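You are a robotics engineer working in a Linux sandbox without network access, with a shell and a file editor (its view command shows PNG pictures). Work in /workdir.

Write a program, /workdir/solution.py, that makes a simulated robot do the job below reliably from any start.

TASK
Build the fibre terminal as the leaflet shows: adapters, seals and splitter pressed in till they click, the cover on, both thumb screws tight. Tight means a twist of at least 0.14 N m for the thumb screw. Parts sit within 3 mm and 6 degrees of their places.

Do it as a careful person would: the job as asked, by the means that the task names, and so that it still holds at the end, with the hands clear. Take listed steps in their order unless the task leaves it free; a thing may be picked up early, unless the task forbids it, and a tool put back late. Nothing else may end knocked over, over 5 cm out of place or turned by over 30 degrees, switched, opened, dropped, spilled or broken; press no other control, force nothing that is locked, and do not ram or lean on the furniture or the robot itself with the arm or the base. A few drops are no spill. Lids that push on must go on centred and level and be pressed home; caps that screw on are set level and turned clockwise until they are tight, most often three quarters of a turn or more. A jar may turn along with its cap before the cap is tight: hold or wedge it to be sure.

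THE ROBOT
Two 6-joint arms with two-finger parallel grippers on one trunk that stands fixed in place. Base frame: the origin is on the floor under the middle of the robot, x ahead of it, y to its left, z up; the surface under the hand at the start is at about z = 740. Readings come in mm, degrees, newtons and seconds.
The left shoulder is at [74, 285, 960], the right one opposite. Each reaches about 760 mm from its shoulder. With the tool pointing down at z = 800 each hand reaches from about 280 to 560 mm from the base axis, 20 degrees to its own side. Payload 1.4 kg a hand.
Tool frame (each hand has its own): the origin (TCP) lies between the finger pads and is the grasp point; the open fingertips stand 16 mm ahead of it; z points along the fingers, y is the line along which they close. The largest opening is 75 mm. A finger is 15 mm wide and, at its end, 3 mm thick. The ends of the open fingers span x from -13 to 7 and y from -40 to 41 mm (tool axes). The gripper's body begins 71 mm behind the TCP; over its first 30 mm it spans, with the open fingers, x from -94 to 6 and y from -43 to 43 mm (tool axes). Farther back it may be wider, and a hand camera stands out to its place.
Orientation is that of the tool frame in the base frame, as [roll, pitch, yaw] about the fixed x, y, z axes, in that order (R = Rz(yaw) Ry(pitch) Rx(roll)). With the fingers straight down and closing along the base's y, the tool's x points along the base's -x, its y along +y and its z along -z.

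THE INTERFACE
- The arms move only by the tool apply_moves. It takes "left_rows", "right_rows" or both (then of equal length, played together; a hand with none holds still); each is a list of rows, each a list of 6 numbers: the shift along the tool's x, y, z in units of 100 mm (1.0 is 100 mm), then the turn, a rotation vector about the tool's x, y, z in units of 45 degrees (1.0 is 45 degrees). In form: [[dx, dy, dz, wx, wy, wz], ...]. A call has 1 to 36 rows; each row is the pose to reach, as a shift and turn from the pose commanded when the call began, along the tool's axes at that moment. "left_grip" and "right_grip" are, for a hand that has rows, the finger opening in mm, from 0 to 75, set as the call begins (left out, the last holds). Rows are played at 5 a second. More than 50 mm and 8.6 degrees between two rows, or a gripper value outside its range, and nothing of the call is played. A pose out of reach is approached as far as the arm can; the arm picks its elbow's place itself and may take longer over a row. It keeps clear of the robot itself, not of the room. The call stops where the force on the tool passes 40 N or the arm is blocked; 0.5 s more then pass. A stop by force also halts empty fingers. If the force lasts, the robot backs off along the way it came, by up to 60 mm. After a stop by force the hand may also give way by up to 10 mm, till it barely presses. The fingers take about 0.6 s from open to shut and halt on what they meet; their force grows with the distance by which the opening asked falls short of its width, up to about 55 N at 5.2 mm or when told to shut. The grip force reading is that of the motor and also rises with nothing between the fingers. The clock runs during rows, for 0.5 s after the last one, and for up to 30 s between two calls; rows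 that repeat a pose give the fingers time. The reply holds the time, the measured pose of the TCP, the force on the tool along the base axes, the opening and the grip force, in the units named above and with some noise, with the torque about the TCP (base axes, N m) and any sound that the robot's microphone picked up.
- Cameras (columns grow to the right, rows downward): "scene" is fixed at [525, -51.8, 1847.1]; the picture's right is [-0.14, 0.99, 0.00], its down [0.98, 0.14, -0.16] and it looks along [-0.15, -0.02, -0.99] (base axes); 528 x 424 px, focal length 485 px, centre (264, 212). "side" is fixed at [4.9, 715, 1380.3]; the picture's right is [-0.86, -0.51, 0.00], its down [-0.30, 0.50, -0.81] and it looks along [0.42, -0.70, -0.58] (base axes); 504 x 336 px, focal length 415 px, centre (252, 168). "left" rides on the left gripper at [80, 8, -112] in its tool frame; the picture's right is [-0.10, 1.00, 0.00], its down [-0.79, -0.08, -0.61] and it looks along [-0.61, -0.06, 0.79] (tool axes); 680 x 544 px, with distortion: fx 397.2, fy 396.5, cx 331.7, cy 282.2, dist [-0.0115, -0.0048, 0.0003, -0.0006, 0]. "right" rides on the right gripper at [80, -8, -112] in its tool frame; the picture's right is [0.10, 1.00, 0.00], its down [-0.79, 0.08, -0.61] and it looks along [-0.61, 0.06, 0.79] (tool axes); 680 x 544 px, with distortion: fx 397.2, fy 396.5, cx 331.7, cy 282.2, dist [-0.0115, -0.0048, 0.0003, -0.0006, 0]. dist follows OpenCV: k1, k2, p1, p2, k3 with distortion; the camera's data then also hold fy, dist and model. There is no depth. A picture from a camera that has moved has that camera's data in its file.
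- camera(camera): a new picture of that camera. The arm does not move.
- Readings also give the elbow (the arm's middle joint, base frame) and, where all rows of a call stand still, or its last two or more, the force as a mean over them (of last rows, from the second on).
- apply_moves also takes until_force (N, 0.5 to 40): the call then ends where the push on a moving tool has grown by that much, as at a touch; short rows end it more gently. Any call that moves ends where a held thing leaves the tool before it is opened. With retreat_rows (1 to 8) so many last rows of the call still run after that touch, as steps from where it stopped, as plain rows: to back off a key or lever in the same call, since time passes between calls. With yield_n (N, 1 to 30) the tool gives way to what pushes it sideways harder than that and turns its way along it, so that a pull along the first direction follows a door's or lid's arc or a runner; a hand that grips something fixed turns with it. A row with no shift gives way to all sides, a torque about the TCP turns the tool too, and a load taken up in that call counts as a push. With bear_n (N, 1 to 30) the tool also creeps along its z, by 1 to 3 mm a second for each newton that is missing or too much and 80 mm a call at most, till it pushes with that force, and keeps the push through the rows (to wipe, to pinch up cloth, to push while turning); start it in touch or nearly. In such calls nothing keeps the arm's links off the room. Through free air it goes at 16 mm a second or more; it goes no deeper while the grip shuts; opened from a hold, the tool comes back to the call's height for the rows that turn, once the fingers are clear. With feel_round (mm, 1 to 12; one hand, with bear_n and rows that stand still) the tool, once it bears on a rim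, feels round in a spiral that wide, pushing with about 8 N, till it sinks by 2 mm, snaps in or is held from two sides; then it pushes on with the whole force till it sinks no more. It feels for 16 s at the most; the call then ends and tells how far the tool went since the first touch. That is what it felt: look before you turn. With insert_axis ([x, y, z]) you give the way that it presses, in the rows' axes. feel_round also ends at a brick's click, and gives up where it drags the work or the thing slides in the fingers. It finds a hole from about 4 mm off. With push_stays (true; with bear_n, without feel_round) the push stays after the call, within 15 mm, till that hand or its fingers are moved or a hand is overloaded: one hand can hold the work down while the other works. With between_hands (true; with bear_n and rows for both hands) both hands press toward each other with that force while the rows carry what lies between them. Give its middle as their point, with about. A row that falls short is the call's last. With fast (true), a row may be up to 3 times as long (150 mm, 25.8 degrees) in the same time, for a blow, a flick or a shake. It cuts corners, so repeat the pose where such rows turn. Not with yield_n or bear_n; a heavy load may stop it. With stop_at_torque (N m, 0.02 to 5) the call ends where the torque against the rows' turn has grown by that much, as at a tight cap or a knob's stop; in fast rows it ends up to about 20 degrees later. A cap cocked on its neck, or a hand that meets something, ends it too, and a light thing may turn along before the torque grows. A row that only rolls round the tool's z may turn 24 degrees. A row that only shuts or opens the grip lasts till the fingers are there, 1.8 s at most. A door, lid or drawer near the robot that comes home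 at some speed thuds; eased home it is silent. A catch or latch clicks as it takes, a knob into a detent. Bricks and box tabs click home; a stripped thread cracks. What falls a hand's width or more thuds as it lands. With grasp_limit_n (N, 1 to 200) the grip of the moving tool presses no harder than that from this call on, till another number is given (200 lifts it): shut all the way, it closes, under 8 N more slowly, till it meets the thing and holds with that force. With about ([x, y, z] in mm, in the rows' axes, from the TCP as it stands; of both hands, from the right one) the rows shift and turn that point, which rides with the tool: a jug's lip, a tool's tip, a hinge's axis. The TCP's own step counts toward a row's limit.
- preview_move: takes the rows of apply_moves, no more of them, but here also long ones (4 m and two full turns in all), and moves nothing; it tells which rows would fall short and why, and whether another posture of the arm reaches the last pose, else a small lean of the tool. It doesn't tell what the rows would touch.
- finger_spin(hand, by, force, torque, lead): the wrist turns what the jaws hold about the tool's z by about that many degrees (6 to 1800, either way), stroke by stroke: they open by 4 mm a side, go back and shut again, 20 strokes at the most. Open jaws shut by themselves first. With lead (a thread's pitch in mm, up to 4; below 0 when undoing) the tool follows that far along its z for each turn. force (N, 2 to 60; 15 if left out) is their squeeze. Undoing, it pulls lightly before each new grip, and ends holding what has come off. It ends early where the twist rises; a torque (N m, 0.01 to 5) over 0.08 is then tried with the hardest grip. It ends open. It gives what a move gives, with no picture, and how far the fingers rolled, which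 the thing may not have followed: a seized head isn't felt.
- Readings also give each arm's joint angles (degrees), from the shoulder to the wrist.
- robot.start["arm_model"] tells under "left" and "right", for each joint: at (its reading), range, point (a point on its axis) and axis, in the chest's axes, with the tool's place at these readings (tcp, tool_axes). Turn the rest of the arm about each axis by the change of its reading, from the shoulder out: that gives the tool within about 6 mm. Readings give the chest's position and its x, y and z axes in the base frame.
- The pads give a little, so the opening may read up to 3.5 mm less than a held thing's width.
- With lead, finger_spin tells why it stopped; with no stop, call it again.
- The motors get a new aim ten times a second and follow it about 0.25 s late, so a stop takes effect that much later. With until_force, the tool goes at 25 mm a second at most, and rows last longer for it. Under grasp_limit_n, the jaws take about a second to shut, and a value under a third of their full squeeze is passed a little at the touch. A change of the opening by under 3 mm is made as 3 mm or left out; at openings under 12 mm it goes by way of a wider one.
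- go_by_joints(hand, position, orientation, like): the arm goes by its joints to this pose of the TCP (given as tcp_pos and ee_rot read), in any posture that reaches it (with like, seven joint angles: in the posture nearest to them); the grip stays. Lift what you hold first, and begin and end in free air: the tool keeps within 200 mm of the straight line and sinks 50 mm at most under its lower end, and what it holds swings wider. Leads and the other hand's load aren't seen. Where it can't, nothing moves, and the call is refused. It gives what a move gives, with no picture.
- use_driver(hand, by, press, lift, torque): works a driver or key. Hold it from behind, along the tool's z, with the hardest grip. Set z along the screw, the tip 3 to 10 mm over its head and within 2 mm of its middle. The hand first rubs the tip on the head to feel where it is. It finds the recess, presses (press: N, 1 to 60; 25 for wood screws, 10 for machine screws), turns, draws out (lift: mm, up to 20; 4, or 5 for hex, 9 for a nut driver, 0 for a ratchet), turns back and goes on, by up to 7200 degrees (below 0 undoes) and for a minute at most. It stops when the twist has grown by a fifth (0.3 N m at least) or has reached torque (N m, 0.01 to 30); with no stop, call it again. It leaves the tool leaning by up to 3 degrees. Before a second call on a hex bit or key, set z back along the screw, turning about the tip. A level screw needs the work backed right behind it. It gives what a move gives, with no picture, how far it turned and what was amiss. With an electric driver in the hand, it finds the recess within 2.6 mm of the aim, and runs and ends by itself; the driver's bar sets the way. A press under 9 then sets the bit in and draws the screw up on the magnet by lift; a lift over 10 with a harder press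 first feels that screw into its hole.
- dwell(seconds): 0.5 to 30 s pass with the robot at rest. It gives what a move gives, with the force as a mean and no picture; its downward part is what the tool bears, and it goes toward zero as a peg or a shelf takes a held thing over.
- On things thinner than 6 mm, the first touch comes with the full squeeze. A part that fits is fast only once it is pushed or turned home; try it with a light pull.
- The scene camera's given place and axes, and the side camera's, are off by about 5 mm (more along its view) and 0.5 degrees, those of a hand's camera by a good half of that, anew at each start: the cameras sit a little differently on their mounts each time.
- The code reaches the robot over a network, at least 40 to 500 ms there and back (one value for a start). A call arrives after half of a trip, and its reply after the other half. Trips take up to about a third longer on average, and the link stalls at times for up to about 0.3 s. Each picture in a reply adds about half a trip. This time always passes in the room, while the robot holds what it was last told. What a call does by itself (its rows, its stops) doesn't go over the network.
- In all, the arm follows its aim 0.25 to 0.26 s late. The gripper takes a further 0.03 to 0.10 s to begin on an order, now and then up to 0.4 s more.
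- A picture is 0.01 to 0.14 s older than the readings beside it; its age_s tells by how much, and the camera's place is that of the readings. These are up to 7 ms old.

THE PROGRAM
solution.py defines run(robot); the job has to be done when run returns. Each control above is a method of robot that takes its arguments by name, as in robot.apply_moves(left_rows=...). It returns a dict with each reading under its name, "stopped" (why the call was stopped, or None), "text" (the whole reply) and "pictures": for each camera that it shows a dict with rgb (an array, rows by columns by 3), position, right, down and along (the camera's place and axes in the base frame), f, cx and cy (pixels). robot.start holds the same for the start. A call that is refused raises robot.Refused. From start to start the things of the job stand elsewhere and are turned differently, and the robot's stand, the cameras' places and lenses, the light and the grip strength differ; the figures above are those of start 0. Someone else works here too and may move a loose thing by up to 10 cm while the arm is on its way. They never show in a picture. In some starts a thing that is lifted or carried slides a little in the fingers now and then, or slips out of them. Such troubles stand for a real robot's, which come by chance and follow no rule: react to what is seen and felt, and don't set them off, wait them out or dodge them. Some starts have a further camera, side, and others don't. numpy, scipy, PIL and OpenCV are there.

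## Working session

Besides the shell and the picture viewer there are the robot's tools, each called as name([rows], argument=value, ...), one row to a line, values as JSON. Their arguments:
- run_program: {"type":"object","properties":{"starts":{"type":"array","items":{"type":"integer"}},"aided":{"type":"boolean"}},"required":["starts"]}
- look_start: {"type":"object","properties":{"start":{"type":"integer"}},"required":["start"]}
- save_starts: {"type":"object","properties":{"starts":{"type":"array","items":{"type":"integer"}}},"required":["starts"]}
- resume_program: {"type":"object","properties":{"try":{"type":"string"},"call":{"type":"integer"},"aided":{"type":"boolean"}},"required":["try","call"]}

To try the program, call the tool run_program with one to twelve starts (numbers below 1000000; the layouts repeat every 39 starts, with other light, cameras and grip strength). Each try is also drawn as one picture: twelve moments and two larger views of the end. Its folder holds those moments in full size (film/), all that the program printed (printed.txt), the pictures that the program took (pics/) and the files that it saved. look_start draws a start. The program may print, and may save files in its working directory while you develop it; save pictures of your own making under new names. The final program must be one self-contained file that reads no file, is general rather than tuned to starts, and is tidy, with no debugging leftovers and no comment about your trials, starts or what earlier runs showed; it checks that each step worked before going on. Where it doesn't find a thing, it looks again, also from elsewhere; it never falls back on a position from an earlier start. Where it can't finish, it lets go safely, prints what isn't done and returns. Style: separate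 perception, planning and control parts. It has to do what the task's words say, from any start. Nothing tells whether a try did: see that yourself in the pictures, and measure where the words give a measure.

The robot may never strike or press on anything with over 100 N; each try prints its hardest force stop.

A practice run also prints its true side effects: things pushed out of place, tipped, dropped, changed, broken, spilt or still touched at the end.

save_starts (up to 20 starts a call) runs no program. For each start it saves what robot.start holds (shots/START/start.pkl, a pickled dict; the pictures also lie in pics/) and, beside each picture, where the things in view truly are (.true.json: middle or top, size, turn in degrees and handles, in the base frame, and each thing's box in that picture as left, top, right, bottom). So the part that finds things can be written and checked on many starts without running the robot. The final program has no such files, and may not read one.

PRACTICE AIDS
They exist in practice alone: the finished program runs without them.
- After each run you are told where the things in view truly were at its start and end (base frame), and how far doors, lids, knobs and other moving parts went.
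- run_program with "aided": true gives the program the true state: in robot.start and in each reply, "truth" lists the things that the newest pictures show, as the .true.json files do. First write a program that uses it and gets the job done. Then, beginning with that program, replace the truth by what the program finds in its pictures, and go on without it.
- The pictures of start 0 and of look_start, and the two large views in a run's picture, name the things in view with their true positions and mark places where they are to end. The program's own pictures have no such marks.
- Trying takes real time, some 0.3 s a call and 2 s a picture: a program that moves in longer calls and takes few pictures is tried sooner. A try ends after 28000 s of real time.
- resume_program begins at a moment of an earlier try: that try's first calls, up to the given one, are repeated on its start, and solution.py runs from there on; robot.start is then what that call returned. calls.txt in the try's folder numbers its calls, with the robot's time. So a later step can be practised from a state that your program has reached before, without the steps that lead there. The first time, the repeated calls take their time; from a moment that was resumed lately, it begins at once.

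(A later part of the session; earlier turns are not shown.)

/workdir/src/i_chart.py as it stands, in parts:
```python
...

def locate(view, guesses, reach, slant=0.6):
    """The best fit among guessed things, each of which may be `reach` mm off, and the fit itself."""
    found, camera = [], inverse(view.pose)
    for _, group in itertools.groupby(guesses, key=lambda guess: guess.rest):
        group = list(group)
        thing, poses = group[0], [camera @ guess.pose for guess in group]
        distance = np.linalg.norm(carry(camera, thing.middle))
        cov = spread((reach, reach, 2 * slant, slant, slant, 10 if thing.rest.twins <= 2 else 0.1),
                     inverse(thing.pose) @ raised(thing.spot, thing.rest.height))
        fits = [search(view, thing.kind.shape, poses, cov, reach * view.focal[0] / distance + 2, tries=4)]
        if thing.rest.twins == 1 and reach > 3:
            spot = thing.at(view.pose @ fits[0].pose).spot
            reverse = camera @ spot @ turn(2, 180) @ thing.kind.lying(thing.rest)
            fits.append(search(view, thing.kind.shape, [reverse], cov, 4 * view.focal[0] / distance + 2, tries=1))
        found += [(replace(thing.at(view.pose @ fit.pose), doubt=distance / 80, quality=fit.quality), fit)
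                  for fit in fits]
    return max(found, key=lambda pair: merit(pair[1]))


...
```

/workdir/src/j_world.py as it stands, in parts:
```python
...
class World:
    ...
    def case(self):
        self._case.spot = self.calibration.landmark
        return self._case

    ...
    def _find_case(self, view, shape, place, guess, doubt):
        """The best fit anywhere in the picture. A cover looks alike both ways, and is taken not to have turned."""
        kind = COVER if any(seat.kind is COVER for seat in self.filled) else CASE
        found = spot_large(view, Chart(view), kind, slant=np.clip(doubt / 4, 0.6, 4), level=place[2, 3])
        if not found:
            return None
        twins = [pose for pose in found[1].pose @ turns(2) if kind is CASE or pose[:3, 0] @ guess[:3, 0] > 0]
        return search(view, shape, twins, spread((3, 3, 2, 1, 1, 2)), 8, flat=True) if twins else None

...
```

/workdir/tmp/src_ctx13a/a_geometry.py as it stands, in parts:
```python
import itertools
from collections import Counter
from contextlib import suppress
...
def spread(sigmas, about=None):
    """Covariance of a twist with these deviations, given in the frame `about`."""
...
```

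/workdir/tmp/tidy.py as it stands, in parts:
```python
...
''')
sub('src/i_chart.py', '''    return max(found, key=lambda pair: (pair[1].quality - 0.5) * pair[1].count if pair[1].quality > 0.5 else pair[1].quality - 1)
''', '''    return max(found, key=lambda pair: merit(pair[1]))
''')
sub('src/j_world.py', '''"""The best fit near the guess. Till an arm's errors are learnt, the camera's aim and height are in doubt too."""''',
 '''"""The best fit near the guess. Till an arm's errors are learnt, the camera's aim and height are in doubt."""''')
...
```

```bash
cd /workdir && cat > tmp/tidy2.py <<'EOF'
def sub(path, old, new):
    t = open(path).read()
    assert t.count(old) == 1, (path, old, t.count(old))
    open(path, 'w').write(t.replace(old, new))
sub('src/i_chart.py', '''def locate(view, guesses, reach, slant=0.6):
''', '''def merit(fit):
    """Among fair fits, the one that explains more edges ranks higher."""
    return (fit.quality - 0.5) * fit.count if fit.quality > 0.5 else fit.quality - 1


def locate(view, guesses, reach, slant=0.6):
''')
sub('src/j_world.py', '''spread((3, 3, 2, 1, 1, 2)), 8, flat=True) if twins else None''', '''spread((3, 3, 2, 1, 1, 2)), 8, flat=True) if twins else None''')
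sub('src/a_geometry.py', '''import itertools
from collections''', '''"""Builds the fibre terminal with two arms.

Perception fits edge models of the parts to the pictures, and learns the arms' errors from looks at the case.
Planning picks the grasps, regrasps and ways that bring each part to its seat. Control carries them out by sight and
touch, and checks each step before the next.
"""
import itertools
from collections''')
EOF
python tmp/tidy2.py && python build.py final && awk 'length>120 {print FNR": "$0}' solution.py; cat src/n_hand.py
```

```text
final 2836 lines
# =============================================================================
# Control: a hand at work
# =============================================================================

FULL_SQUEEZE = 200.0
SQUEEZES = {CAPSULE: 20.0, SPOOL: 20.0, DECK: 28.0}


class Hand:
    """An arm with its camera, and the thing that it carries."""

    def __init__(self, robot, name, world):
        self.robot, self.name, self.world = robot, name, world
        self.arm, self.load, self.parked = Arm(robot, name, world.calibration), None, False
        self.home = backward(name, pointing_down((300, -450 * SIDES[name], 950)))
        self.mount = find_mount(name, robot.start["pictures"][name], self.arm.width)
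        self.viewpoints = Viewpoints(self._view(robot.start))

    def _view(self, reply):
        return HandView(reply["pictures"][self.name], self.world.calibration, self.name, self.arm.joints,
                        self.mount, self.arm.width)

    def look(self, case_doubt=0.0, unchecked=()):
        """Take a picture, and follow the load and the case in it. Returns it, and whether the case showed."""
        self.arm.come_to_rest()
        view, load, case_seen = self._view(self.robot.camera(camera=self.name)), self.load, False
        keep_view(self, view)  # DEV
        if load:
            load.track(view)
            view.look_past(load)
        if not (load and load.kind is CASE):
            self.world.calibration.loosen(case_doubt * np.array([1, 1, 0.6]))
            case_seen = self.world.see_case(view, unchecked)
        if load:
            view.hide_on_tool(load.points)
        return view, case_seen

    def travel(self, joints, opening=None):
        """Go to a posture by a way that is clear of everything."""
        points, without = [BODY, finger_points(max(self.arm.width, opening or 0))], []
        if self.load:
            points.append(box_points(self.load.points))
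            without = [self.world.case] * (self.load.kind is CASE)
        self.parked = False
        self.arm.follow(route(self.world, self.name, self.arm.joints, joints, np.concatenate(points), without), opening)

    def fly(self, pose, opening=None):
        self.travel(self.arm.joints_for(pose), opening)

    def rise(self, height=HOVER):
        """Go straight up, as far as the arm reaches."""
        poses = np.array([raised(self.arm.pose, step) for step in np.linspace(0, height, 7)])
        joints = self.world.calibration.postures(self.name, poses)
        within = (joint_room(joints) > 2) & (joints[:, 2] > LEAST_ELBOW - 4)
        self.arm.line(poses[max(np.cumprod(within).sum() - 1, 0)], 12, free=False)

    def park(self):
        if not self.parked:
            self.travel(self.home, 75)
            self.arm.jump(self.home)
            self.parked = True

    def _measure(self, thing, reach):
        """Look at a thing from close by. Returns the picture."""
        view, case_seen = self.look()
        if thing.kind is CASE and not case_seen:
            self.world.case_lost = True
            raise Trouble("the case is not where it was")
        if thing.kind is not CASE and not self.world.examine(view, thing, reach):
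            self.world.loose.remove(thing)
        return view

    def pick(self, hop):
        """Take a thing and lift it. Tells whether it lay as planned; if not, it is left alone."""
        arm, world, thing, grasp = self.arm, self.world, hop.thing, hop.grasp

        def tool():
            return (world.case if thing.kind is CASE else thing).spot @ hop.take

        def as_planned():
            return thing in world.things and thing.rest == grasp.start and max(gap(planned, tool())) < 12

        planned = tool()
        self.fly(raised(planned, HOVER), grasp.opening)
        world.take_in(self._measure(thing, 5 + thing.doubt))
        planner = Planner(world, thing)
        if not as_planned():
            return False
        if planner.effort(self.name, planner.spot[None] @ hop.take, grasp.opening, 0.5)[0] == np.inf:
            return False
        arm.settle(raised(tool(), 20), 15)
        self._measure(thing, 2)
        if not as_planned():
            self.rise(HOVER - 20)
            return False
        arm.settle(tool())
        arm.grip(0, grasp_limit_n=SQUEEZES.get(thing.kind, FULL_SQUEEZE))
        trace("gripped", thing.kind.name, width=arm.width, due=grasp.width, off=pose_error(arm.pose, tool()))  # DEV
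        thing.doubt = 6.0
        if not max(grasp.width - 3.5, 1.2) < arm.width < grasp.width + 2:
            raise Trouble(f"the fingers did not close on the {thing.kind.name} as they should")
        held = from_twist(to_twist(inverse(arm.pose) @ tool()) * [1, 0, 1, 0, 1, 0]) @ grasp.held
        self.load = Load(thing.kind, grasp, held, tool() @ inverse(hop.take), hop.take)
        if thing.kind is not CASE:
            world.loose.remove(thing)
        self.rise()
        self.look()
        return True

    def release(self):
        opening, self.load = self.load.grasp.opening, None
        self.arm.grip(opening)
        self.rise()

    def put(self, spot, rest, give):
        """Set the load down on a spot, over which the tool is to have the pose `give`."""
        arm, world, load = self.arm, self.world, self.load

        def tool():
            if load.crooked:
                return raised(spot @ give, max(-carry(give, load.points)[:, 2].min(), 0))
            return spot @ give @ load.grasp.held @ inverse(load.pose)

        def held_up():
            return pose_error(arm.pose, tool())[2] > 6 or gap(arm.pose, tool())[1] > 3

        self.fly(raised(tool(), HOVER))
        view, _ = self.look()
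        if load.kind is not CASE:
            world.take_in(view)
        if not has_room(world, load.kind, rest, spot):
            raise Trouble(f"the place for the {load.kind.name} is taken")
        arm.line(raised(tool(), 10), 15, free=False)
        arm.line(raised(tool(), -1.5), 5, free=False)
        trace("down", load.kind.name, off=pose_error(arm.pose, tool()))  # DEV
        if held_up():
            self.look()  # the load may have slid down between the fingers
        if held_up():
            world.unclear |= footprint(carry(arm.pose, load.points))
            raise Trouble(f"something lies where the {load.kind.name} is to go")
        if load.kind is CASE:
            world.calibration.place_landmark(spot)
        else:
            world.loose.append(Thing(load.kind, rest, spot, 6.0))
        self.release()
        world.take_in(self._measure(world.case if load.kind is CASE else world.loose[-1], 8))

    def put_back(self):
        """Set the load down where it was taken from."""
        load = self.load
        place = footprint(carry(load.origin @ load.kind.lying(load.grasp.start), load.kind.points))
        self.world.unclear &= ~grown(place, 10)
        self.put(load.origin, load.grasp.start, load.take)

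    def lay_down(self):
        """The last resort: lower the load till it meets something, and let go."""
        pose = self.arm.pose
        with suppress(Trouble):
            self.arm.line(raised(pose, TABLE - carry(pose, self.load.points)[:, 2].min()), 5, free=False)
        self.lose_load()

    def lose_load(self):
        """Take the load to lie somewhere under the hand."""
        self.world.case_lost |= self.load.kind is CASE
        self.world.last_lost, self.load = self.arm.pose[:2, 3], None

    def sight_case(self, poses, opening=None):
        """Find the case anew from the first of these poses that shows it."""
        before = self.world.case.spot
        for pose in poses:
            self.fly(pose, opening)
            if self.look(3)[1]:
                if np.any(np.greater(gap(before, self.world.case.spot), (15, 8))):
                    raise Trouble("the case has been moved")
                return
        self.world.case_lost = True
        raise Trouble("the case is not where it was")

    def lookouts(self, pose):
        """Poses beside this one that the hand can take with what it holds."""
        poses = np.array([pose @ shift(x, y) for x in (0, -60, 60, 120) for y in (130, -130)])
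        points = np.concatenate([BODY, finger_points(75), *([box_points(self.load.points)] if self.load else [])])
        return poses[(strain(self.world.calibration, self.name, poses, 0) < np.inf)
                     & (Terrain(self.world).clearance(poses, points, 12) > 10)]

    def bear_on(self, pose, point, forces, enough):
        """Push a point of the tool down ever harder, till it is enough; then ease off."""
        for force in forces:
            try:
                self.arm.press([pose], point, force)
            except Trouble:
                break
            trace("press", force=force, off=pose_error(self.arm.pose, pose)[:3], read=self.arm.reply[self.name + "_force"], heard=self.arm.reply.get("heard"))  # DEV
            if enough(force):
                break
        self.arm.press([pose], point, 0)

    def confirm(self, seat, clicked, pushed=False):
        """Check by eye that a part which was let go sits in its seat. One that doesn't counts as loose again."""
        world = self.world
        for pose in (None, *self.lookouts(self.arm.pose)[:2]):
            if pose is not None:
                self.fly(pose)
            view, case_seen = self.look(3, unchecked=(seat,))
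            found = world.in_seat(view, seat, 0.5 if case_seen and seat.clicks else 3)
            if found or clicked:
                break
        else:
            world.last_lost = world.seated(seat).middle[:2]
            raise Trouble(f"the {seat.kind.name} does not show in its seat")
        if seat.clicks and not clicked and not pushed:
            world.proud.append(seat)
        elif not clicked and not seat.admits(found[1]):
            world.loose.append(found[0])
            raise Trouble(f"the {seat.kind.name} does not go home")
        world.filled.append(seat)
        world.calibration.loosen((1, 1, 0.5))

    def push_home(self, seat, pose):
        """Press on a part that stands in its seat with the shut fingertips, whose pose is given in the case's frame."""
        arm, world, clicks = self.arm, self.world, self.arm.clicks
        self.sight_case([raised(world.case.spot @ pose, HOVER)], opening=0)
        arm.settle(raised(world.case.spot @ pose, seat.mouth + 4))
        arm.line(world.case.spot @ pose, 4, free=False)
        self.bear_on(world.case.spot @ pose, (0, 0, FINGERTIP), np.arange(4, max(seat.push, 20) + 1, 4),
                     lambda _: arm.clicks > clicks)
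        self.rise()
        arm.grip(50)
        world.filled.remove(seat)
        world.proud.remove(seat)
        self.confirm(seat, arm.clicks > clicks, pushed=True)


# Where a mouth is tried, in units of its play.
TAPS = np.array([(0, 0), (0, 1.1), (0, -1.1), (1, 0.55), (-1, -0.55), (1, -0.55), (-1, 0.55), (0, 2.2), (0, -2.2),
                 (2, 0), (-2, 0), (1.2, 1.7), (-1.2, -1.7), (1.2, -1.7), (-1.2, 1.7)])
FLEX = 0.2  # mm by which a tool that bears on something reads lower for each newton


class Insertion:
    """Puts a hand's load into its seat, at a pose in the case's frame: taps till the part sinks in, then presses."""

    def __init__(self, hand, seat, place):
        self.hand, self.arm, self.world, self.load = hand, hand.arm, hand.world, hand.load
        self.seat, self.place, self.clicks = seat, place, hand.arm.clicks
        self.sink, self.aside = 5.0 if seat.toe else min(seat.mouth, 8.0), seat.aside * place[1, 1]

    def _tool(self, offset, lead=1.0):
        if self.load.crooked:
            raise Trouble(f"the {self.seat.kind.name} has turned between the fingers")
        return entry_pose(self.seat, self.world.case.spot @ self.place, self.load.pose, offset, lead)

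    @property
    def _mouth(self):
        return self.world.case.spot @ self.place @ shift(-self.seat.toe, 0, self.seat.mouth)

    @property
    def _toe(self):
        return carry(self.load.pose, (-self.seat.toe, 0, 0))

    @property
    def _offset(self):
        return carry(inverse(self._mouth) @ self.arm.pose, self._toe)

    @property
    def _clicked(self):
        return self.arm.clicks > self.clicks

    def _approach(self, x, y):
        """Find the case from well above the mouth, and come down over this point of it."""
        self.hand.sight_case([self._tool((x, y, height)) for height in (40, 65)])
        self.hand.fly(self._tool((x, y, 40)))
        self.arm.line(self._tool((x, y, 14)), 12)

    def _dip(self, x, y):
        self.arm.aim(self._toe, self._mouth @ shift(x, y), 0.35 * np.add(self.seat.play, (bool(self.seat.toe), 0)))
        self.arm.dip(self._toe, self._offset[2] + self.sink)

    def _tap(self, x, y, case_doubt):
        """Dip the toe at this point of the mouth. Tells whether it seems to have gone in."""
        self.arm.line(self._tool((x, y, 6)), 8)
        if not self.hand.look(case_doubt)[1]:
            self.hand.rise(30)
            self._approach(x, y)
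            self.arm.line(self._tool((x, y, 6)), 8)
        self._dip(x, y)
        trace("tap", nudge=(x, y), after=self._offset)  # DEV
        if -0.47 * self.sink < self._offset[2] < -0.25 * self.sink:
            self.arm.dip(self._toe, 2.5)
            trace("deeper", after=self._offset)  # DEV
            return self._offset[2] < -0.47 * self.sink - 0.6
        return self._offset[2] < -0.47 * self.sink and abs(self._offset[1] - y) < 2.5

    def _slide_home(self):
        """Ease a part that went in aside over to the wall that centres it, and set it down there."""
        x, y, _ = self._offset
        for across, height in ((y, 2), (-0.7 * self.aside, 2), (-0.7 * self.aside, 0)):
            self.arm.line(self._tool((x, across, height - self.seat.mouth)), 2, free=False)
        trace("slid", after=self._offset, aside=self.aside)  # DEV

    def _straighten(self):
        """Slide the toe up to its side of the mouth, and set the part level."""
        (x, y, _), slide = self._offset, self.seat.inset / 2 + 3.8
        for poses in ([self._tool((x - share * slide, y, -self.sink)) for share in (0.33, 0.67, 1)],
                      [self._tool((x - slide, y, -self.sink), lead) for lead in (0.8, 0.6, 0.4, 0.2, 0)]):
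            self.arm.follow([self.arm.joints_for(pose) for pose in poses], free=False)

    def _entered(self, force=1.0):
        left = self._offset[2] + FLEX * force + self.seat.mouth
        return self._clicked or left < min(0.45 * self.seat.mouth, np.inf if self.seat.clicks else 3.5)

    def _press(self, x, y):
        """Go down over this point for as long as the part follows, and push. Tells whether the part is in."""
        seat, height = self.seat, self._offset[2]
        while True:
            aim = max(height - 7, -seat.mouth)
            self.arm.line(self._tool((x, y, aim), 0), 4, free=False)
            before, height = height, self._offset[2]
            if aim == -seat.mouth or height > (before + aim) / 2:
                break
        self.hand.bear_on(self._tool((x, y, aim), 0), self.load.pose[:3, 3], np.arange(4, seat.push + 1, 4),
                          lambda force: self._clicked or (force >= 16 and not self._entered(force)))
        trace("pressed", offset=self._offset + seat.mouth * Z, clicked=self._clicked, entered=self._entered())  # DEV
        return self._entered()

    def _go_home(self, x, y):
        """Bring in a part that has sunk at this point of the mouth. Tells whether it went."""
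        if self.seat.toe:
            self._straighten()
        entered = self._press(*self._offset[:2])
        if entered and self.aside:
            self._slide_home()
        return entered

    def _level(self):
        """Tells whether the part is level and in: not with one end on the mouth's rim, nor turned in the fingers."""
        self.hand.look(1.0)
        heights = carry(self.arm.pose @ self.load.pose, self.seat.kind.points * [1, 1, 0])[:, 2]
        trace("level", spread=np.ptp(heights))  # DEV
        return np.ptp(heights) < 0.7 * self.seat.mouth and self._entered()

    def run(self):
        hand, seat, case_doubt = self.hand, self.seat, 0.5
        taps = (seat.inset, self.aside) + (TAPS[:, ::-1] if seat.aside else TAPS) * seat.play
        self._approach(*taps[0])
        for x, y in taps:
            sunk = self._tap(x, y, case_doubt)
            if sunk and self._go_home(x, y) and (seat.clicks or self._level()):
                hand.release()
                return hand.confirm(seat, self._clicked)
            case_doubt = 2.0 if sunk else 0.5
            hand.rise(10 - min(self._offset[2], 0))
        raise Trouble(f"the {seat.kind.name} does not enter its seat")


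# Where a post's hole is sought, in the case's frame. The search ends toward the front wall, which centres the cover.
SEEKS = np.array([(0, 0), (0, 1.6), (1.4, 0.8), (-1.4, 0.8), (1.4, -0.8), (-1.4, -0.8), (0, -1.6),
                  (0, 3.2), (2.4, 2), (-2.4, 2), (3, -0.5), (-3, -0.5), (1.3, -3), (-1.3, -3), (0, -4.8)])


class Threading(Insertion):
    """A screw goes straight down through the cover. Where it then misses the post's hole, it slides the cover along."""

    def __init__(self, hand, seat, place):
        super().__init__(hand, seat, place)
        self.sink = 6.0

    def _dip(self, x, y):
        self.arm.settle(self._tool((x, y, 2)), tolerance=0.6)
        self.arm.line(self._tool((x, y, -self.sink)), 3, free=False)

    def _go_home(self, x, y):
        for point in (x, y) + SEEKS @ self.place[:2, :2]:
            self.arm.line(self._tool((*point, -3.8)), 2, free=False)
            if self._press(*point):
                return True
            self.arm.line(self._tool((*point, -3.8)), free=False)
        return False


SCREW_PITCH, SCREW_TRAVEL, SCREW_OPENING, SCREW_PUSH = 0.8, 5.0, 35.0, 10.0
FREE_LAG, TWIST_PER_LAG = 0.9, np.radians(JOINT_STIFFNESS[5])  # degrees at most; N m a degree
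SNUG, TIGHT, AIMED_AT = 0.12, 0.20, 0.28  # N m


class Screwing:
    """Turns a thumb screw down stroke by stroke. The twist is felt by how far the wrist lags behind its command."""

    def __init__(self, hand, seat, yaws):
        self.hand, self.arm, self.world, self.seat, self.yaws = hand, hand.arm, hand.world, seat, yaws
        self.lags = []

    @property
    def turned(self):
        return self.world.turned[self.seat]

    def _tool(self, yaw):
        sunk = min(SCREW_PITCH * self.turned / 360, SCREW_TRAVEL)
        return screwing_pose(raised(self.world.case.spot @ self.seat.place, -sunk), yaw)

    def _turn(self, yaws):
        """Turn through these yaws, bearing down so that the case stays put. Returns the twist at their end."""
        arm, before = self.arm, self.arm.command[5]
        arm.press([self._tool(yaw) for yaw in yaws], (0, 0, 0), SCREW_PUSH)
        self.lags.append((arm.command - arm.read)[5] * np.sign(arm.command[5] - before))
        return (self.lags[-1] - min(np.median(self.lags), FREE_LAG)) * TWIST_PER_LAG

    def _stroke(self, firm):
        """Take hold, turn clockwise and let go. A light hold slips before it can harm the thread."""
        arm, (high, low) = self.arm, self.yaws
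        yaws = np.arange(high - 3.5, max(low, high - 70), -3.5) if firm else np.arange(high - 7.5, low, -7.5)
        arm.settle(self._tool(high))
        arm.grip(0, grasp_limit_n=FULL_SQUEEZE if firm else 30)
        if not 17 < arm.width < 25:
            raise Trouble("the fingers did not close on the screw's head")
        twists = []
        for part in np.array_split(yaws, len(yaws) if firm else len(yaws) // 6):
            twists.append(self._turn(part))
            if twists[-1] > (AIMED_AT if firm else SNUG):
                break
        trace("stroke", firm=firm, turned=self.turned, twists=np.array(twists), lag=np.median(self.lags), width=arm.width)  # DEV
        self.world.turned[self.seat] += high - part[-1]
        arm.press([self._tool(part[-1] + 2)], (0, 0, 0), 0)
        arm.grip(SCREW_OPENING)
        return max(twists), part[-1]

    def _find_cover(self):
        """Look at the cover from the screw's head, or from higher up where too little of it shows from there."""
        for height in (0, 30, 60):
            if height:
                self.arm.line(raised(self._tool(self.yaws[0]), height), 12)
            if self.hand.look(1.5)[1]:
                return
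        self.world.case_lost = True
        raise Trouble("the cover is not where it was")

    def run(self):
        hand, high, firm = self.hand, self.yaws[0], False
        hand.sight_case([raised(self._tool(yaw), 40) for yaw in np.linspace(*self.yaws, 3)], opening=SCREW_OPENING)
        hand.fly(raised(self._tool(high), 25))
        while self.turned < 12 * 360:
            twist, yaw = self._stroke(firm)
            if firm and twist > TIGHT:
                return hand.rise(30)
            firm = twist > SNUG
            self.arm.follow([self.arm.joints_for(self._tool(back)) for back in np.arange(high, yaw, -7.5)[::-1]])
            self._find_cover()
        raise Trouble("the screw does not get tight")
```

run_program(starts=[121,123,124,125,126,127])

```text
start 121: the program ran to its end; ended at 1779 s after 1205 calls; force stops 0; side effects: none; picture: runs/044_start121/film.png
truly, at the start (base frame, mm): terminal case middle [488.0, -7.0, 758.0], turned 102.0 degrees; slack spool middle [543.0, -437.0, 749.0], turned 158.0 degrees; desiccant capsule middle [524.0, -188.0, 749.0], turned 166.0 degrees; splice deck middle [371.0, 274.0, 746.0], turned 86.0 degrees; terminal cover middle [528.0, 247.0, 757.0], turned 88.0 degrees; flanged adapter middle [387.0, -153.0, 745.0], turned -2.0 degrees; flanged adapter middle [553.0, -326.0, 745.0], turned -154.0 degrees; flanged adapter middle [344.0, -416.0, 745.0], turned 112.0 degrees; flanged adapter middle [367.0, -270.0, 745.0], turned -75.0 degrees; cable seal middle [361.0, 76.0, 746.0], turned -41.0 degrees; cable seal middle [495.0, -289.0, 746.0], turned -116.0 degrees; splitter cassette middle [638.0, -459.0, 748.0], turned -27.0 degrees; thumb screw middle [433.0, -172.0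, 750.0], turned -136.0 degrees; thumb screw middle [560.0, -277.0, 750.0], turned -78.0 degrees; screw holder middle [330.0, -40.0, 749.0], turned -90.0 degrees
truly, at the end (base frame, mm): terminal case middle [435.0, -9.0, 758.0], turned 89.0 degrees; slack spool middle [448.0, -33.0, 753.0], turned -158.0 degrees; desiccant capsule middle [449.0, 25.0, 753.0], turned -107.0 degrees; splice deck middle [435.0, -8.0, 769.0], turned -91.0 degrees; terminal cover middle [434.0, -8.0, 787.0], turned -91.0 degrees; flanged adapter middle [499.0, -28.0, 772.0], turned 89.0 degrees; flanged adapter middle [501.0, 44.0, 772.0], turned -91.0 degrees; flanged adapter middle [500.0, 8.0, 772.0], turned -91.0 degrees; flanged adapter middle [499.0, -64.0, 772.0], turned -91.0 degrees; cable seal middle [367.0, 52.0, 768.0], turned -91.0 degrees; cable seal middle [365.0, -68.0, 768.0], turned 89.0 degrees; splitter cassette middle [399.0, -8.0, 752.0], turned -91.0 degrees; thumb screw middle [436.0, 59.0, 783.0], turned -43.0 degrees; thumb screw middle [433.0, -77.0, 783.0], turned 170.0 degrees
The terminal is built.

start 123: the program ran to its end; ended at 1913 s after 1233 calls; force stops 0; side effects: none; picture: runs/044_start123/film.png
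truly, at the start (base frame, mm): terminal case middle [569.0, 3.0, 758.0], turned -98.0 degrees; slack spool middle [436.0, -238.0, 749.0], turned 128.0 degrees; desiccant capsule middle [445.0, -71.0, 749.0], turned -87.0 degrees; splice deck middle [354.0, 214.0, 746.0], turned -91.0 degrees; terminal cover middle [477.0, 352.0, 757.0], turned -96.0 degrees; flanged adapter middle [438.0, -427.0, 745.0], turned -134.0 degrees; flanged adapter middle [510.0, -386.0, 745.0], turned 37.0 degrees; flanged adapter middle [438.0, -135.0, 745.0], turned -19.0 degrees; flanged adapter middle [429.0, -180.0, 745.0], turned 86.0 degrees; cable seal middle [563.0, -398.0, 746.0], turned 167.0 degrees; cable seal middle [688.0, -221.0, 746.0], turned -90.0 degrees; splitter cassette middle [373.0, -315.0, 748.0], turned -138.0 degrees; thumb screw middle [374.0, 45.0, 750.0], turned 72.0 degrees; thumb screw middle [540.0, -219.0, 750.0], turned 175.0 degrees; screw holder middle [380.0, -40.0, 749.0], turned -90.0 degrees
truly, at the end (base frame, mm): terminal case middle [390.0, -281.0, 758.0], turned -91.0 degrees; slack spool middle [376.0, -256.0, 753.0], turned 176.0 degrees; desiccant capsule middle [375.0, -314.0, 753.0], turned 111.0 degrees; splice deck middle [390.0, -280.0, 769.0], turned -91.0 degrees; terminal cover middle [389.0, -280.0, 787.0], turned 89.0 degrees; flanged adapter middle [326.0, -226.0, 772.0], turned -91.0 degrees; flanged adapter middle [324.0, -334.0, 772.0], turned -91.0 degrees; flanged adapter middle [325.0, -262.0, 772.0], turned -91.0 degrees; flanged adapter middle [325.0, -298.0, 772.0], turned -91.0 degrees; cable seal middle [458.0, -341.0, 768.0], turned 89.0 degrees; cable seal middle [459.0, -221.0, 768.0], turned -91.0 degrees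; splitter cassette middle [426.0, -281.0, 752.0], turned 89.0 degrees; thumb screw middle [391.0, -213.0, 783.0], turned -16.0 degrees; thumb screw middle [389.0, -349.0, 783.0], turned 116.0 degrees; red test plug middle [365.0, 682.0, 745.0], turned -180.0 degrees; blue test plug middle [437.0, 682.0, 745.0], turned -180.0 degrees
The terminal is built.

start 124: the program ran to its end; ended at 2395 s after 1282 calls; force stops 0; side effects: none; picture: runs/044_start124/film.png
truly, at the start (base frame, mm): terminal case middle [497.0, -76.0, 758.0], turned -93.0 degrees; slack spool middle [486.0, -415.0, 749.0], turned -164.0 degrees; desiccant capsule middle [324.0, -193.0, 749.0], turned -157.0 degrees; splice deck middle [374.0, 123.0, 746.0], turned 64.0 degrees; terminal cover middle [541.0, 259.0, 757.0], turned 95.0 degrees; flanged adapter middle [567.0, -245.0, 745.0], turned 67.0 degrees; flanged adapter middle [490.0, -220.0, 745.0], turned -52.0 degrees; flanged adapter middle [395.0, -395.0, 745.0], turned -20.0 degrees; flanged adapter middle [282.0, -328.0, 745.0], turned -59.0 degrees; cable seal middle [564.0, -461.0, 746.0], turned 145.0 degrees; cable seal middle [482.0, -304.0, 746.0], turned 90.0 degrees; splitter cassette middle [540.0, -316.0, 748.0], turned -140.0 degrees; thumb screw middle [618.0, -247.0, 750.0], turned -135.0 degrees; thumb screw middle [570.0, 62.0, 750.0], turned 150.0 degrees; screw holder middle [330.0, -90.0, 749.0], turned -90.0 degrees
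truly, at the end (base frame, mm): terminal case middle [371.0, 49.0, 758.0], turned -15.0 degrees; slack spool middle [345.0, 42.0, 753.0], turned -44.0 degrees; desiccant capsule middle [401.0, 27.0, 753.0], turned -22.0 degrees; splice deck middle [372.0, 50.0, 769.0], turned -15.0 degrees; terminal cover middle [371.0, 49.0, 787.0], turned -15.0 degrees; flanged adapter middle [407.0, -28.0, 772.0], turned -15.0 degrees; flanged adapter middle [372.0, -18.0, 772.0], turned -15.0 degrees; flanged adapter middle [337.0, -9.0, 772.0], turned -15.0 degrees; flanged adapter middle [302.0, 0.0, 772.0], turned -15.0 degrees; cable seal middle [447.0, 100.0, 768.0], turned -15.0 degrees; cable seal middle [331.0, 131.0, 768.0], turned -15.0 degrees; splitter cassette middle [380.0, 84.0, 752.0], turned 165.0 degrees; thumb screw middle [437.0, 32.0, 783.0], turned 160.0 degrees; thumb screw middle [305.0, 67.0, 783.0], turned -40.0 degrees; red test plug middle [315.0, 632.0, 745.0], turned -180.0 degrees; blue test plug middle [387.0, 632.0, 745.0], turned -180.0 degrees
The terminal is built.

start 125: the program ran to its end; ended at 2087 s after 1245 calls; force stops 0; side effects: none; picture: runs/044_start125/film.png
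truly, at the start (base frame, mm): terminal case middle [630.0, -15.0, 758.0], turned 94.0 degrees; slack spool middle [486.0, -352.0, 749.0], turned 141.0 degrees; desiccant capsule middle [491.0, -184.0, 749.0], turned 175.0 degrees; splice deck middle [434.0, 344.0, 746.0], turned -105.0 degrees; terminal cover middle [650.0, 258.0, 757.0], turned -76.0 degrees; flanged adapter middle [549.0, -321.0, 745.0], turned -173.0 degrees; flanged adapter middle [503.0, 59.0, 745.0], turned -144.0 degrees; flanged adapter middle [675.0, -306.0, 745.0], turned 130.0 degrees; flanged adapter middle [542.0, -414.0, 745.0], turned 32.0 degrees; cable seal middle [412.0, -392.0, 746.0], turned -19.0 degrees; cable seal middle [426.0, -322.0, 746.0], turned 166.0 degrees; splitter cassette middle [671.0, -158.0, 748.0], turned -173.0 degrees; thumb screw middle [436.0, -167.0, 750.0], turned -35.0 degrees; thumb screw middle [614.0, -239.0, 750.0], turned 61.0 degrees; screw holder middle [430.0, 10.0, 749.0], turned -90.0 degrees
truly, at the end (base frame, mm): terminal case middle [457.0, -322.0, 758.0], turned 89.0 degrees; slack spool middle [470.0, -346.0, 753.0], turned 35.0 degrees; desiccant capsule middle [471.0, -288.0, 753.0], turned -142.0 degrees; splice deck middle [456.0, -322.0, 769.0], turned -91.0 degrees; terminal cover middle [457.0, -322.0, 787.0], turned -91.0 degrees; flanged adapter middle [520.0, -377.0, 772.0], turned 89.0 degrees; flanged adapter middle [523.0, -269.0, 772.0], turned -91.0 degrees; flanged adapter middle [522.0, -305.0, 772.0], turned 89.0 degrees; flanged adapter middle [521.0, -341.0, 772.0], turned -91.0 degrees; cable seal middle [389.0, -260.0, 768.0], turned -92.0 degrees; cable seal middle [387.0, -380.0, 768.0], turned -91.0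 degrees; splitter cassette middle [421.0, -321.0, 752.0], turned -91.0 degrees; thumb screw middle [455.0, -390.0, 783.0], turned 127.0 degrees; thumb screw middle [458.0, -254.0, 783.0], turned -17.0 degrees; red test plug middle [415.0, 732.0, 745.0], turned -180.0 degrees; blue test plug middle [487.0, 732.0, 745.0], turned -180.0 degrees
The terminal is built.

start 126: the program ran to its end; ended at 2047 s after 1169 calls; force stops 0; side effects: none; picture: runs/044_start126/film.png
truly, at the start (base frame, mm): terminal case middle [511.0, -66.0, 758.0], turned 177.0 degrees; slack spool middle [438.0, -375.0, 749.0], turned 160.0 degrees; desiccant capsule middle [312.0, -438.0, 749.0], turned -172.0 degrees; splice deck middle [353.0, 178.0, 746.0], turned 73.0 degrees; terminal cover middle [517.0, 185.0, 757.0], turned -111.0 degrees; flanged adapter middle [380.0, -347.0, 745.0], turned 179.0 degrees; flanged adapter middle [323.0, -390.0, 745.0], turned -55.0 degrees; flanged adapter middle [415.0, -179.0, 745.0], turned 90.0 degrees; flanged adapter middle [709.0, -308.0, 745.0], turned 123.0 degrees; cable seal middle [368.0, -138.0, 746.0], turned -93.0 degrees; cable seal middle [513.0, -215.0, 746.0], turned 33.0 degrees; splitter cassette middle [391.0, -269.0, 748.0], turned 136.0 degrees; thumb screw middle [312.0, -165.0, 750.0], turned 17.0 degrees; thumb screw middle [354.0, 24.0, 754.0], turned -79.0 degrees; screw holder middle [361.0, -18.0, 749.0], turned -90.0 degrees
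truly, at the end (base frame, mm): terminal case middle [457.0, -226.0, 758.0], turned -105.0 degrees; slack spool middle [449.0, -199.0, 753.0], turned -170.0 degrees; desiccant capsule middle [434.0, -255.0, 753.0], turned 97.0 degrees; splice deck middle [456.0, -225.0, 769.0], turned 75.0 degrees; terminal cover middle [456.0, -226.0, 787.0], turned 75.0 degrees; flanged adapter middle [408.0, -157.0, 772.0], turned -105.0 degrees; flanged adapter middle [389.0, -226.0, 772.0], turned 75.0 degrees; flanged adapter middle [399.0, -191.0, 772.0], turned 75.0 degrees; flanged adapter middle [380.0, -261.0, 772.0], turned -105.0 degrees; cable seal middle [507.0, -302.0, 768.0], turned 75.0 degrees; cable seal middle [538.0, -186.0, 768.0], turned -105.0 degrees; splitter cassette middle [491.0, -235.0, 752.0], turned -105.0 degrees; thumb screw middle [474.0, -160.0, 783.0], turned -14.0 degrees; thumb screw middle [439.0, -291.0, 783.0], turned 120.0 degrees
The terminal is built.

start 127: the program ran to its end; ended at 2498 s after 1496 calls; force stops 0; side effects: none; picture: runs/044_start127/film.png
truly, at the start (base frame, mm): terminal case middle [540.0, -40.0, 758.0], turned -90.0 degrees; slack spool middle [401.0, -434.0, 749.0], turned -100.0 degrees; desiccant capsule middle [667.0, -184.0, 749.0], turned 143.0 degrees; splice deck middle [350.0, 201.0, 746.0], turned -101.0 degrees; terminal cover middle [575.0, 214.0, 757.0], turned -169.0 degrees; flanged adapter middle [569.0, -476.0, 745.0], turned -35.0 degrees; flanged adapter middle [660.0, -436.0, 745.0], turned 118.0 degrees; flanged adapter middle [383.0, -129.0, 745.0], turned -116.0 degrees; flanged adapter middle [589.0, -269.0, 745.0], turned 119.0 degrees; cable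 seal middle [431.0, -7.0, 746.0], turned -1.0 degrees; cable seal middle [573.0, -205.0, 746.0], turned 122.0 degrees; splitter cassette middle [404.0, -316.0, 748.0], turned 147.0 degrees; thumb screw middle [391.0, -193.0, 750.0], turned -118.0 degrees; thumb screw middle [423.0, -258.0, 750.0], turned -103.0 degrees; screw holder middle [380.0, -40.0, 749.0], turned -90.0 degrees
truly, at the end (base frame, mm): terminal case middle [474.0, -320.0, 758.0], turned -57.0 degrees; slack spool middle [449.0, -308.0, 753.0], turned -49.0 degrees; desiccant capsule middle [481.0, -356.0, 753.0], turned 11.0 degrees; splice deck middle [473.0, -320.0, 769.0], turned 123.0 degrees; terminal cover middle [474.0, -321.0, 787.0], turned 124.0 degrees; flanged adapter middle [430.0, -371.0, 772.0], turned -57.0 degrees; flanged adapter middle [449.0, -401.0, 772.0], turned 123.0 degrees; flanged adapter middle [390.0, -311.0, 772.0], turned 123.0 degrees; flanged adapter middle [410.0, -341.0, 772.0], turned -57.0 degrees; cable seal middle [498.0, -232.0, 768.0], turned 123.0 degrees; cable seal middle [564.0, -332.0, 768.0], turned -57.0 degrees; splitter cassette middle [504.0, -300.0, 752.0], turned 123.0 degrees; thumb screw middle [436.0, -263.0, 783.0], turned 9.0 degrees; thumb screw middle [511.0, -377.0, 783.0], turned 129.0 degrees
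The terminal is built.
```

```bash
cd /workdir && md5sum solution.py && ls runs/044_start127 && cat runs/044_start12*/printed.txt && cat tmp/judge.py
```

```text
ca9dfcb98cdc76ac752f015b68407f25  solution.py
calls.txt
film
film.png
pics
printed.txt
solution.py
The terminal is built.
The terminal is built.
The terminal is built.
The terminal is built.
The terminal is built.
The terminal is built.
"""judge.py RUNPREFIX : per start, calls, troubles, taps"""
import sys,glob,re,collections
for d in sorted(glob.glob('/workdir/runs/%s*'%sys.argv[1]),key=lambda d:int(d.split('t')[-1])):
    L=open(d+'/log.txt').read().splitlines();taps=[];kind=None
    for l in L:
        if ' HOP ' in l:
            kind=l.split()[2];taps.append([kind[:3],0 if 'goal=None' not in l or kind=='case' else -1])
        if ' tap ' in l: taps[-1][1]+=1
        if 'not as planned' in l: taps[-1][1]='x'
    last=[l for l in L if 'checkpoint' in l][-1]
    print(d.split('/')[-1],last.replace('--- checkpoint ',''),'|',' '.join('%s%s'%(k,'>' if n==-1 else n) for k,n in taps))
    for l in L:
        if re.search('TROUBLE|CRASH|re-placed|heard=(?!snap|None)',l): print('    ',l[:150])
    print('     tight:',[re.search(r'turned=(\S+).*?([-\d.]+) *\] lag',l).groups() for l in L if 'firm=True' in l])
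```

View /workdir/runs/044_start127/film.png

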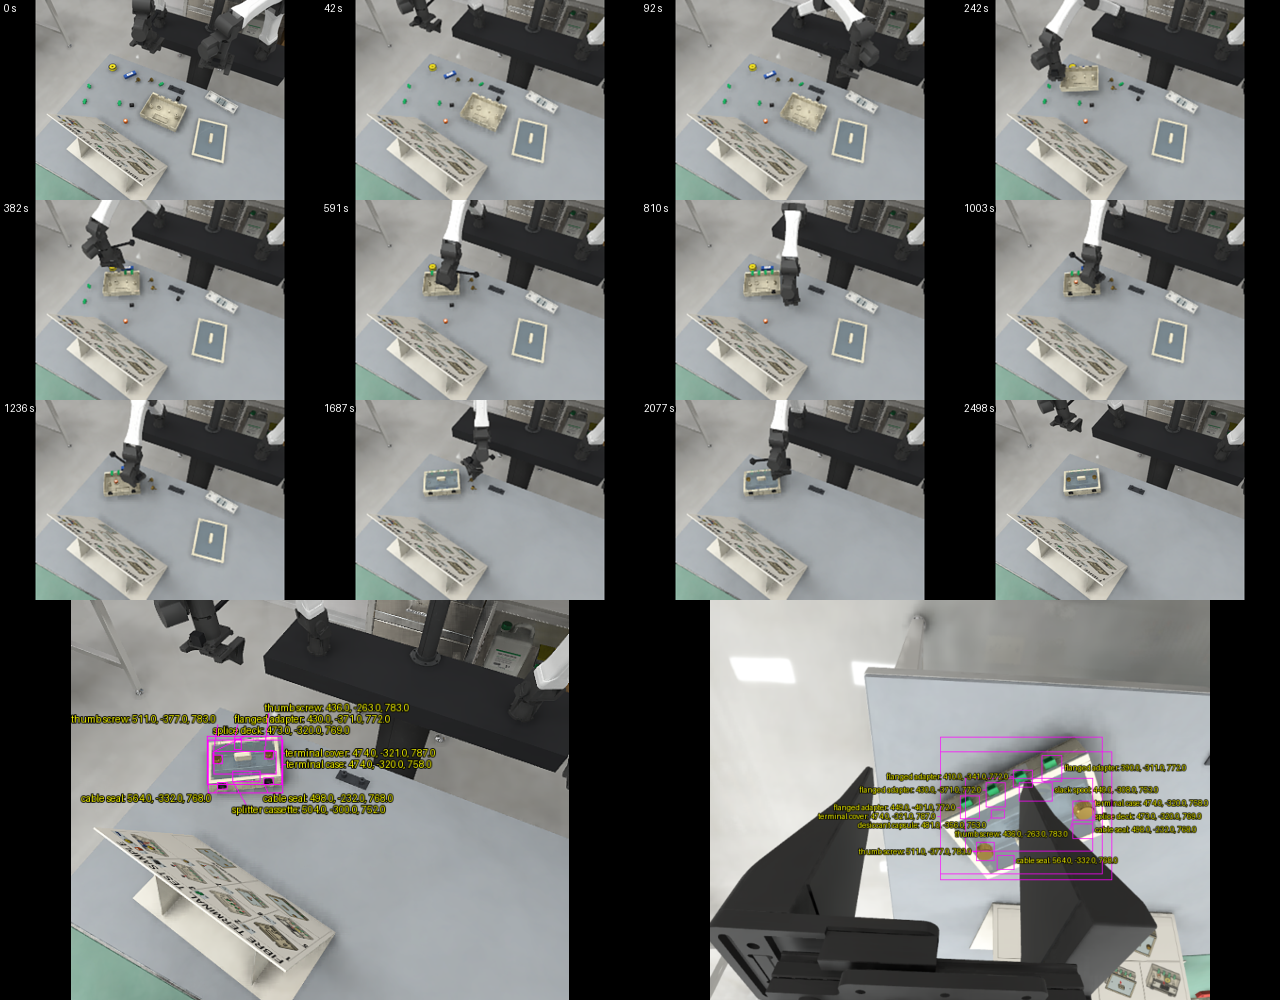

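```bash
cd /workdir && for d in runs/043_start* runs/044_start*; do echo $d $(stat -c '%y' $d/solution.py | cut -c12-19) first_pic $(ls -tr $d/pics/*.png | head -1 | xargs stat -c '%y' | cut -c12-19) last_pic $(ls -t $d/pics/*.png | head -1 | xargs stat -c '%y' | cut -c12-19) film $(stat -c '%y' $d/film.png | cut -c12-19) npics $(ls $d/pics/*.png | wc -l); done; stat -c '%y' solution.py; nproc; uptime; df -h /workdir | tail -1
```

```text
runs/043_start78 03:03:05 first_pic 00:00:00 last_pic 00:00:00 film 00:00:00 npics 178
runs/043_start79 03:03:02 first_pic 00:00:00 last_pic 00:00:00 film 00:00:00 npics 162
runs/043_start80 03:03:21 first_pic 00:00:00 last_pic 00:00:00 film 00:00:00 npics 163
runs/043_start81 03:03:25 first_pic 00:00:00 last_pic 00:00:00 film 00:00:00 npics 177
runs/043_start89 03:03:04 first_pic 00:00:00 last_pic 00:00:00 film 00:00:00 npics 192
runs/043_start96 03:03:05 first_pic 00:00:00 last_pic 00:00:00 film 00:00:00 npics 163
runs/044_start121 03:58:38 first_pic 00:00:00 last_pic 00:00:00 film 00:00:00 npics 165
runs/044_start123 03:58:52 first_pic 00:00:00 last_pic 00:00:00 film 00:00:00 npics 192
runs/044_start124 03:58:38 first_pic 00:00:00 last_pic 00:00:00 film 00:00:00 npics 195
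runs/044_start125 03:58:51 first_pic 00:00:00 last_pic 00:00:00 film 00:00:00 npics 200
runs/044_start126 03:58:38 first_pic 00:00:00 last_pic 00:00:00 film 00:00:00 npics 183
runs/044_start127 03:58:38 first_pic 00:00:00 last_pic 00:00:00 film 00:00:00 npics 218
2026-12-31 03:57:42.100283665 +0000
2
 07:00:49 up 1 day,  3:39,  0 users,  load average: 0.09, 0.03, 0.00
/dev/vda        252G   14G   68G  17% /
```

```bash
cd /workdir && head -5 runs/044_start127/calls.txt && tail -12 runs/044_start127/calls.txt | cut -c1-220 && ls runs/044_start127/pics | head -5
```

```text
1 2.0 s go_by_joints
2 3.5 s go_by_joints
3 3.8 s camera
4 9.3 s apply_moves
5 10.6 s dwell
1485 2479.6 s apply_moves
1486 2480.8 s apply_moves
1487 2482.0 s apply_moves
1488 2483.2 s apply_moves
1489 2485.6 s apply_moves
1490 2487.6 s apply_moves
1491 2489.2 s apply_moves
1492 2491.2 s apply_moves
1493 2492.4 s apply_moves
1494 2493.4 s go_by_joints
1495 2497.0 s apply_moves
1496 2498.0 s go_by_joints
000_left.json
000_left.png
000_right.json
000_right.png
000_scene.json
```

```bash
cd /workdir && for d in runs/043_start* runs/044_start*; do echo $d $(stat -c '%y' $d | cut -c1-19) $(stat -c '%y' $d/printed.txt | cut -c1-19) $(stat -c '%z' $d/film.png | cut -c1-19) $(stat -c '%z' $d/calls.txt | cut -c1-19) "|" $(tail -1 $d/calls.txt); done; python - <<'EOF'
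import numpy, cv2
try:
    from threadpoolctl import threadpool_info; print(threadpool_info())
except Exception as e: print(e)
print(numpy.__version__, cv2.__version__, cv2.getNumThreads())
EOF
env | grep -i thread
```

```text
runs/043_start78 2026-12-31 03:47:20 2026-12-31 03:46:48 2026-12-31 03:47:20 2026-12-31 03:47:20 | 1195 2027.6 s go_by_joints
runs/043_start79 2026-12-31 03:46:15 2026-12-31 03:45:39 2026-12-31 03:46:15 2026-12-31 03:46:15 | 1136 1917.1 s go_by_joints
runs/043_start80 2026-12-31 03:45:45 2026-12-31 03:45:17 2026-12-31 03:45:45 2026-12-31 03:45:45 | 1105 1793.3 s go_by_joints
runs/043_start81 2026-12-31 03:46:21 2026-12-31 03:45:51 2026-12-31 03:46:21 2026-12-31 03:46:21 | 1165 1877.1 s go_by_joints
runs/043_start89 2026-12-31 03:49:43 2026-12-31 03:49:09 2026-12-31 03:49:43 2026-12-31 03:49:43 | 1263 2169.8 s go_by_joints
runs/043_start96 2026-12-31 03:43:49 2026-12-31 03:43:21 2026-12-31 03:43:49 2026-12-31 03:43:49 | 1144 1762.2 s go_by_joints
runs/044_start121 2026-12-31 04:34:34 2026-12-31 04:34:05 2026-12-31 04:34:34 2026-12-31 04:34:34 | 1205 1779.1 s go_by_joints
runs/044_start123 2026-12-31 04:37:36 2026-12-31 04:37:05 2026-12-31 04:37:35 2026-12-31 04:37:35 | 1233 1912.8 s go_by_joints
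runs/044_start124 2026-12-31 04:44:21 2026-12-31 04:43:44 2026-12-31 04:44:20 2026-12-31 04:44:20 | 1282 2395.2 s go_by_joints
runs/044_start125 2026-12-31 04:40:24 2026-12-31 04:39:49 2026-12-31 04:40:24 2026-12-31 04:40:24 | 1245 2086.8 s go_by_joints
runs/044_start126 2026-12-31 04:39:09 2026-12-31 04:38:36 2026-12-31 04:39:09 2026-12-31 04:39:09 | 1169 2046.7 s go_by_joints
runs/044_start127 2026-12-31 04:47:31 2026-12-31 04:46:48 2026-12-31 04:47:31 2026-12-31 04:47:31 | 1496 2498.0 s go_by_joints
No module named 'threadpoolctl'
2.3.5 4.12.0 2
```

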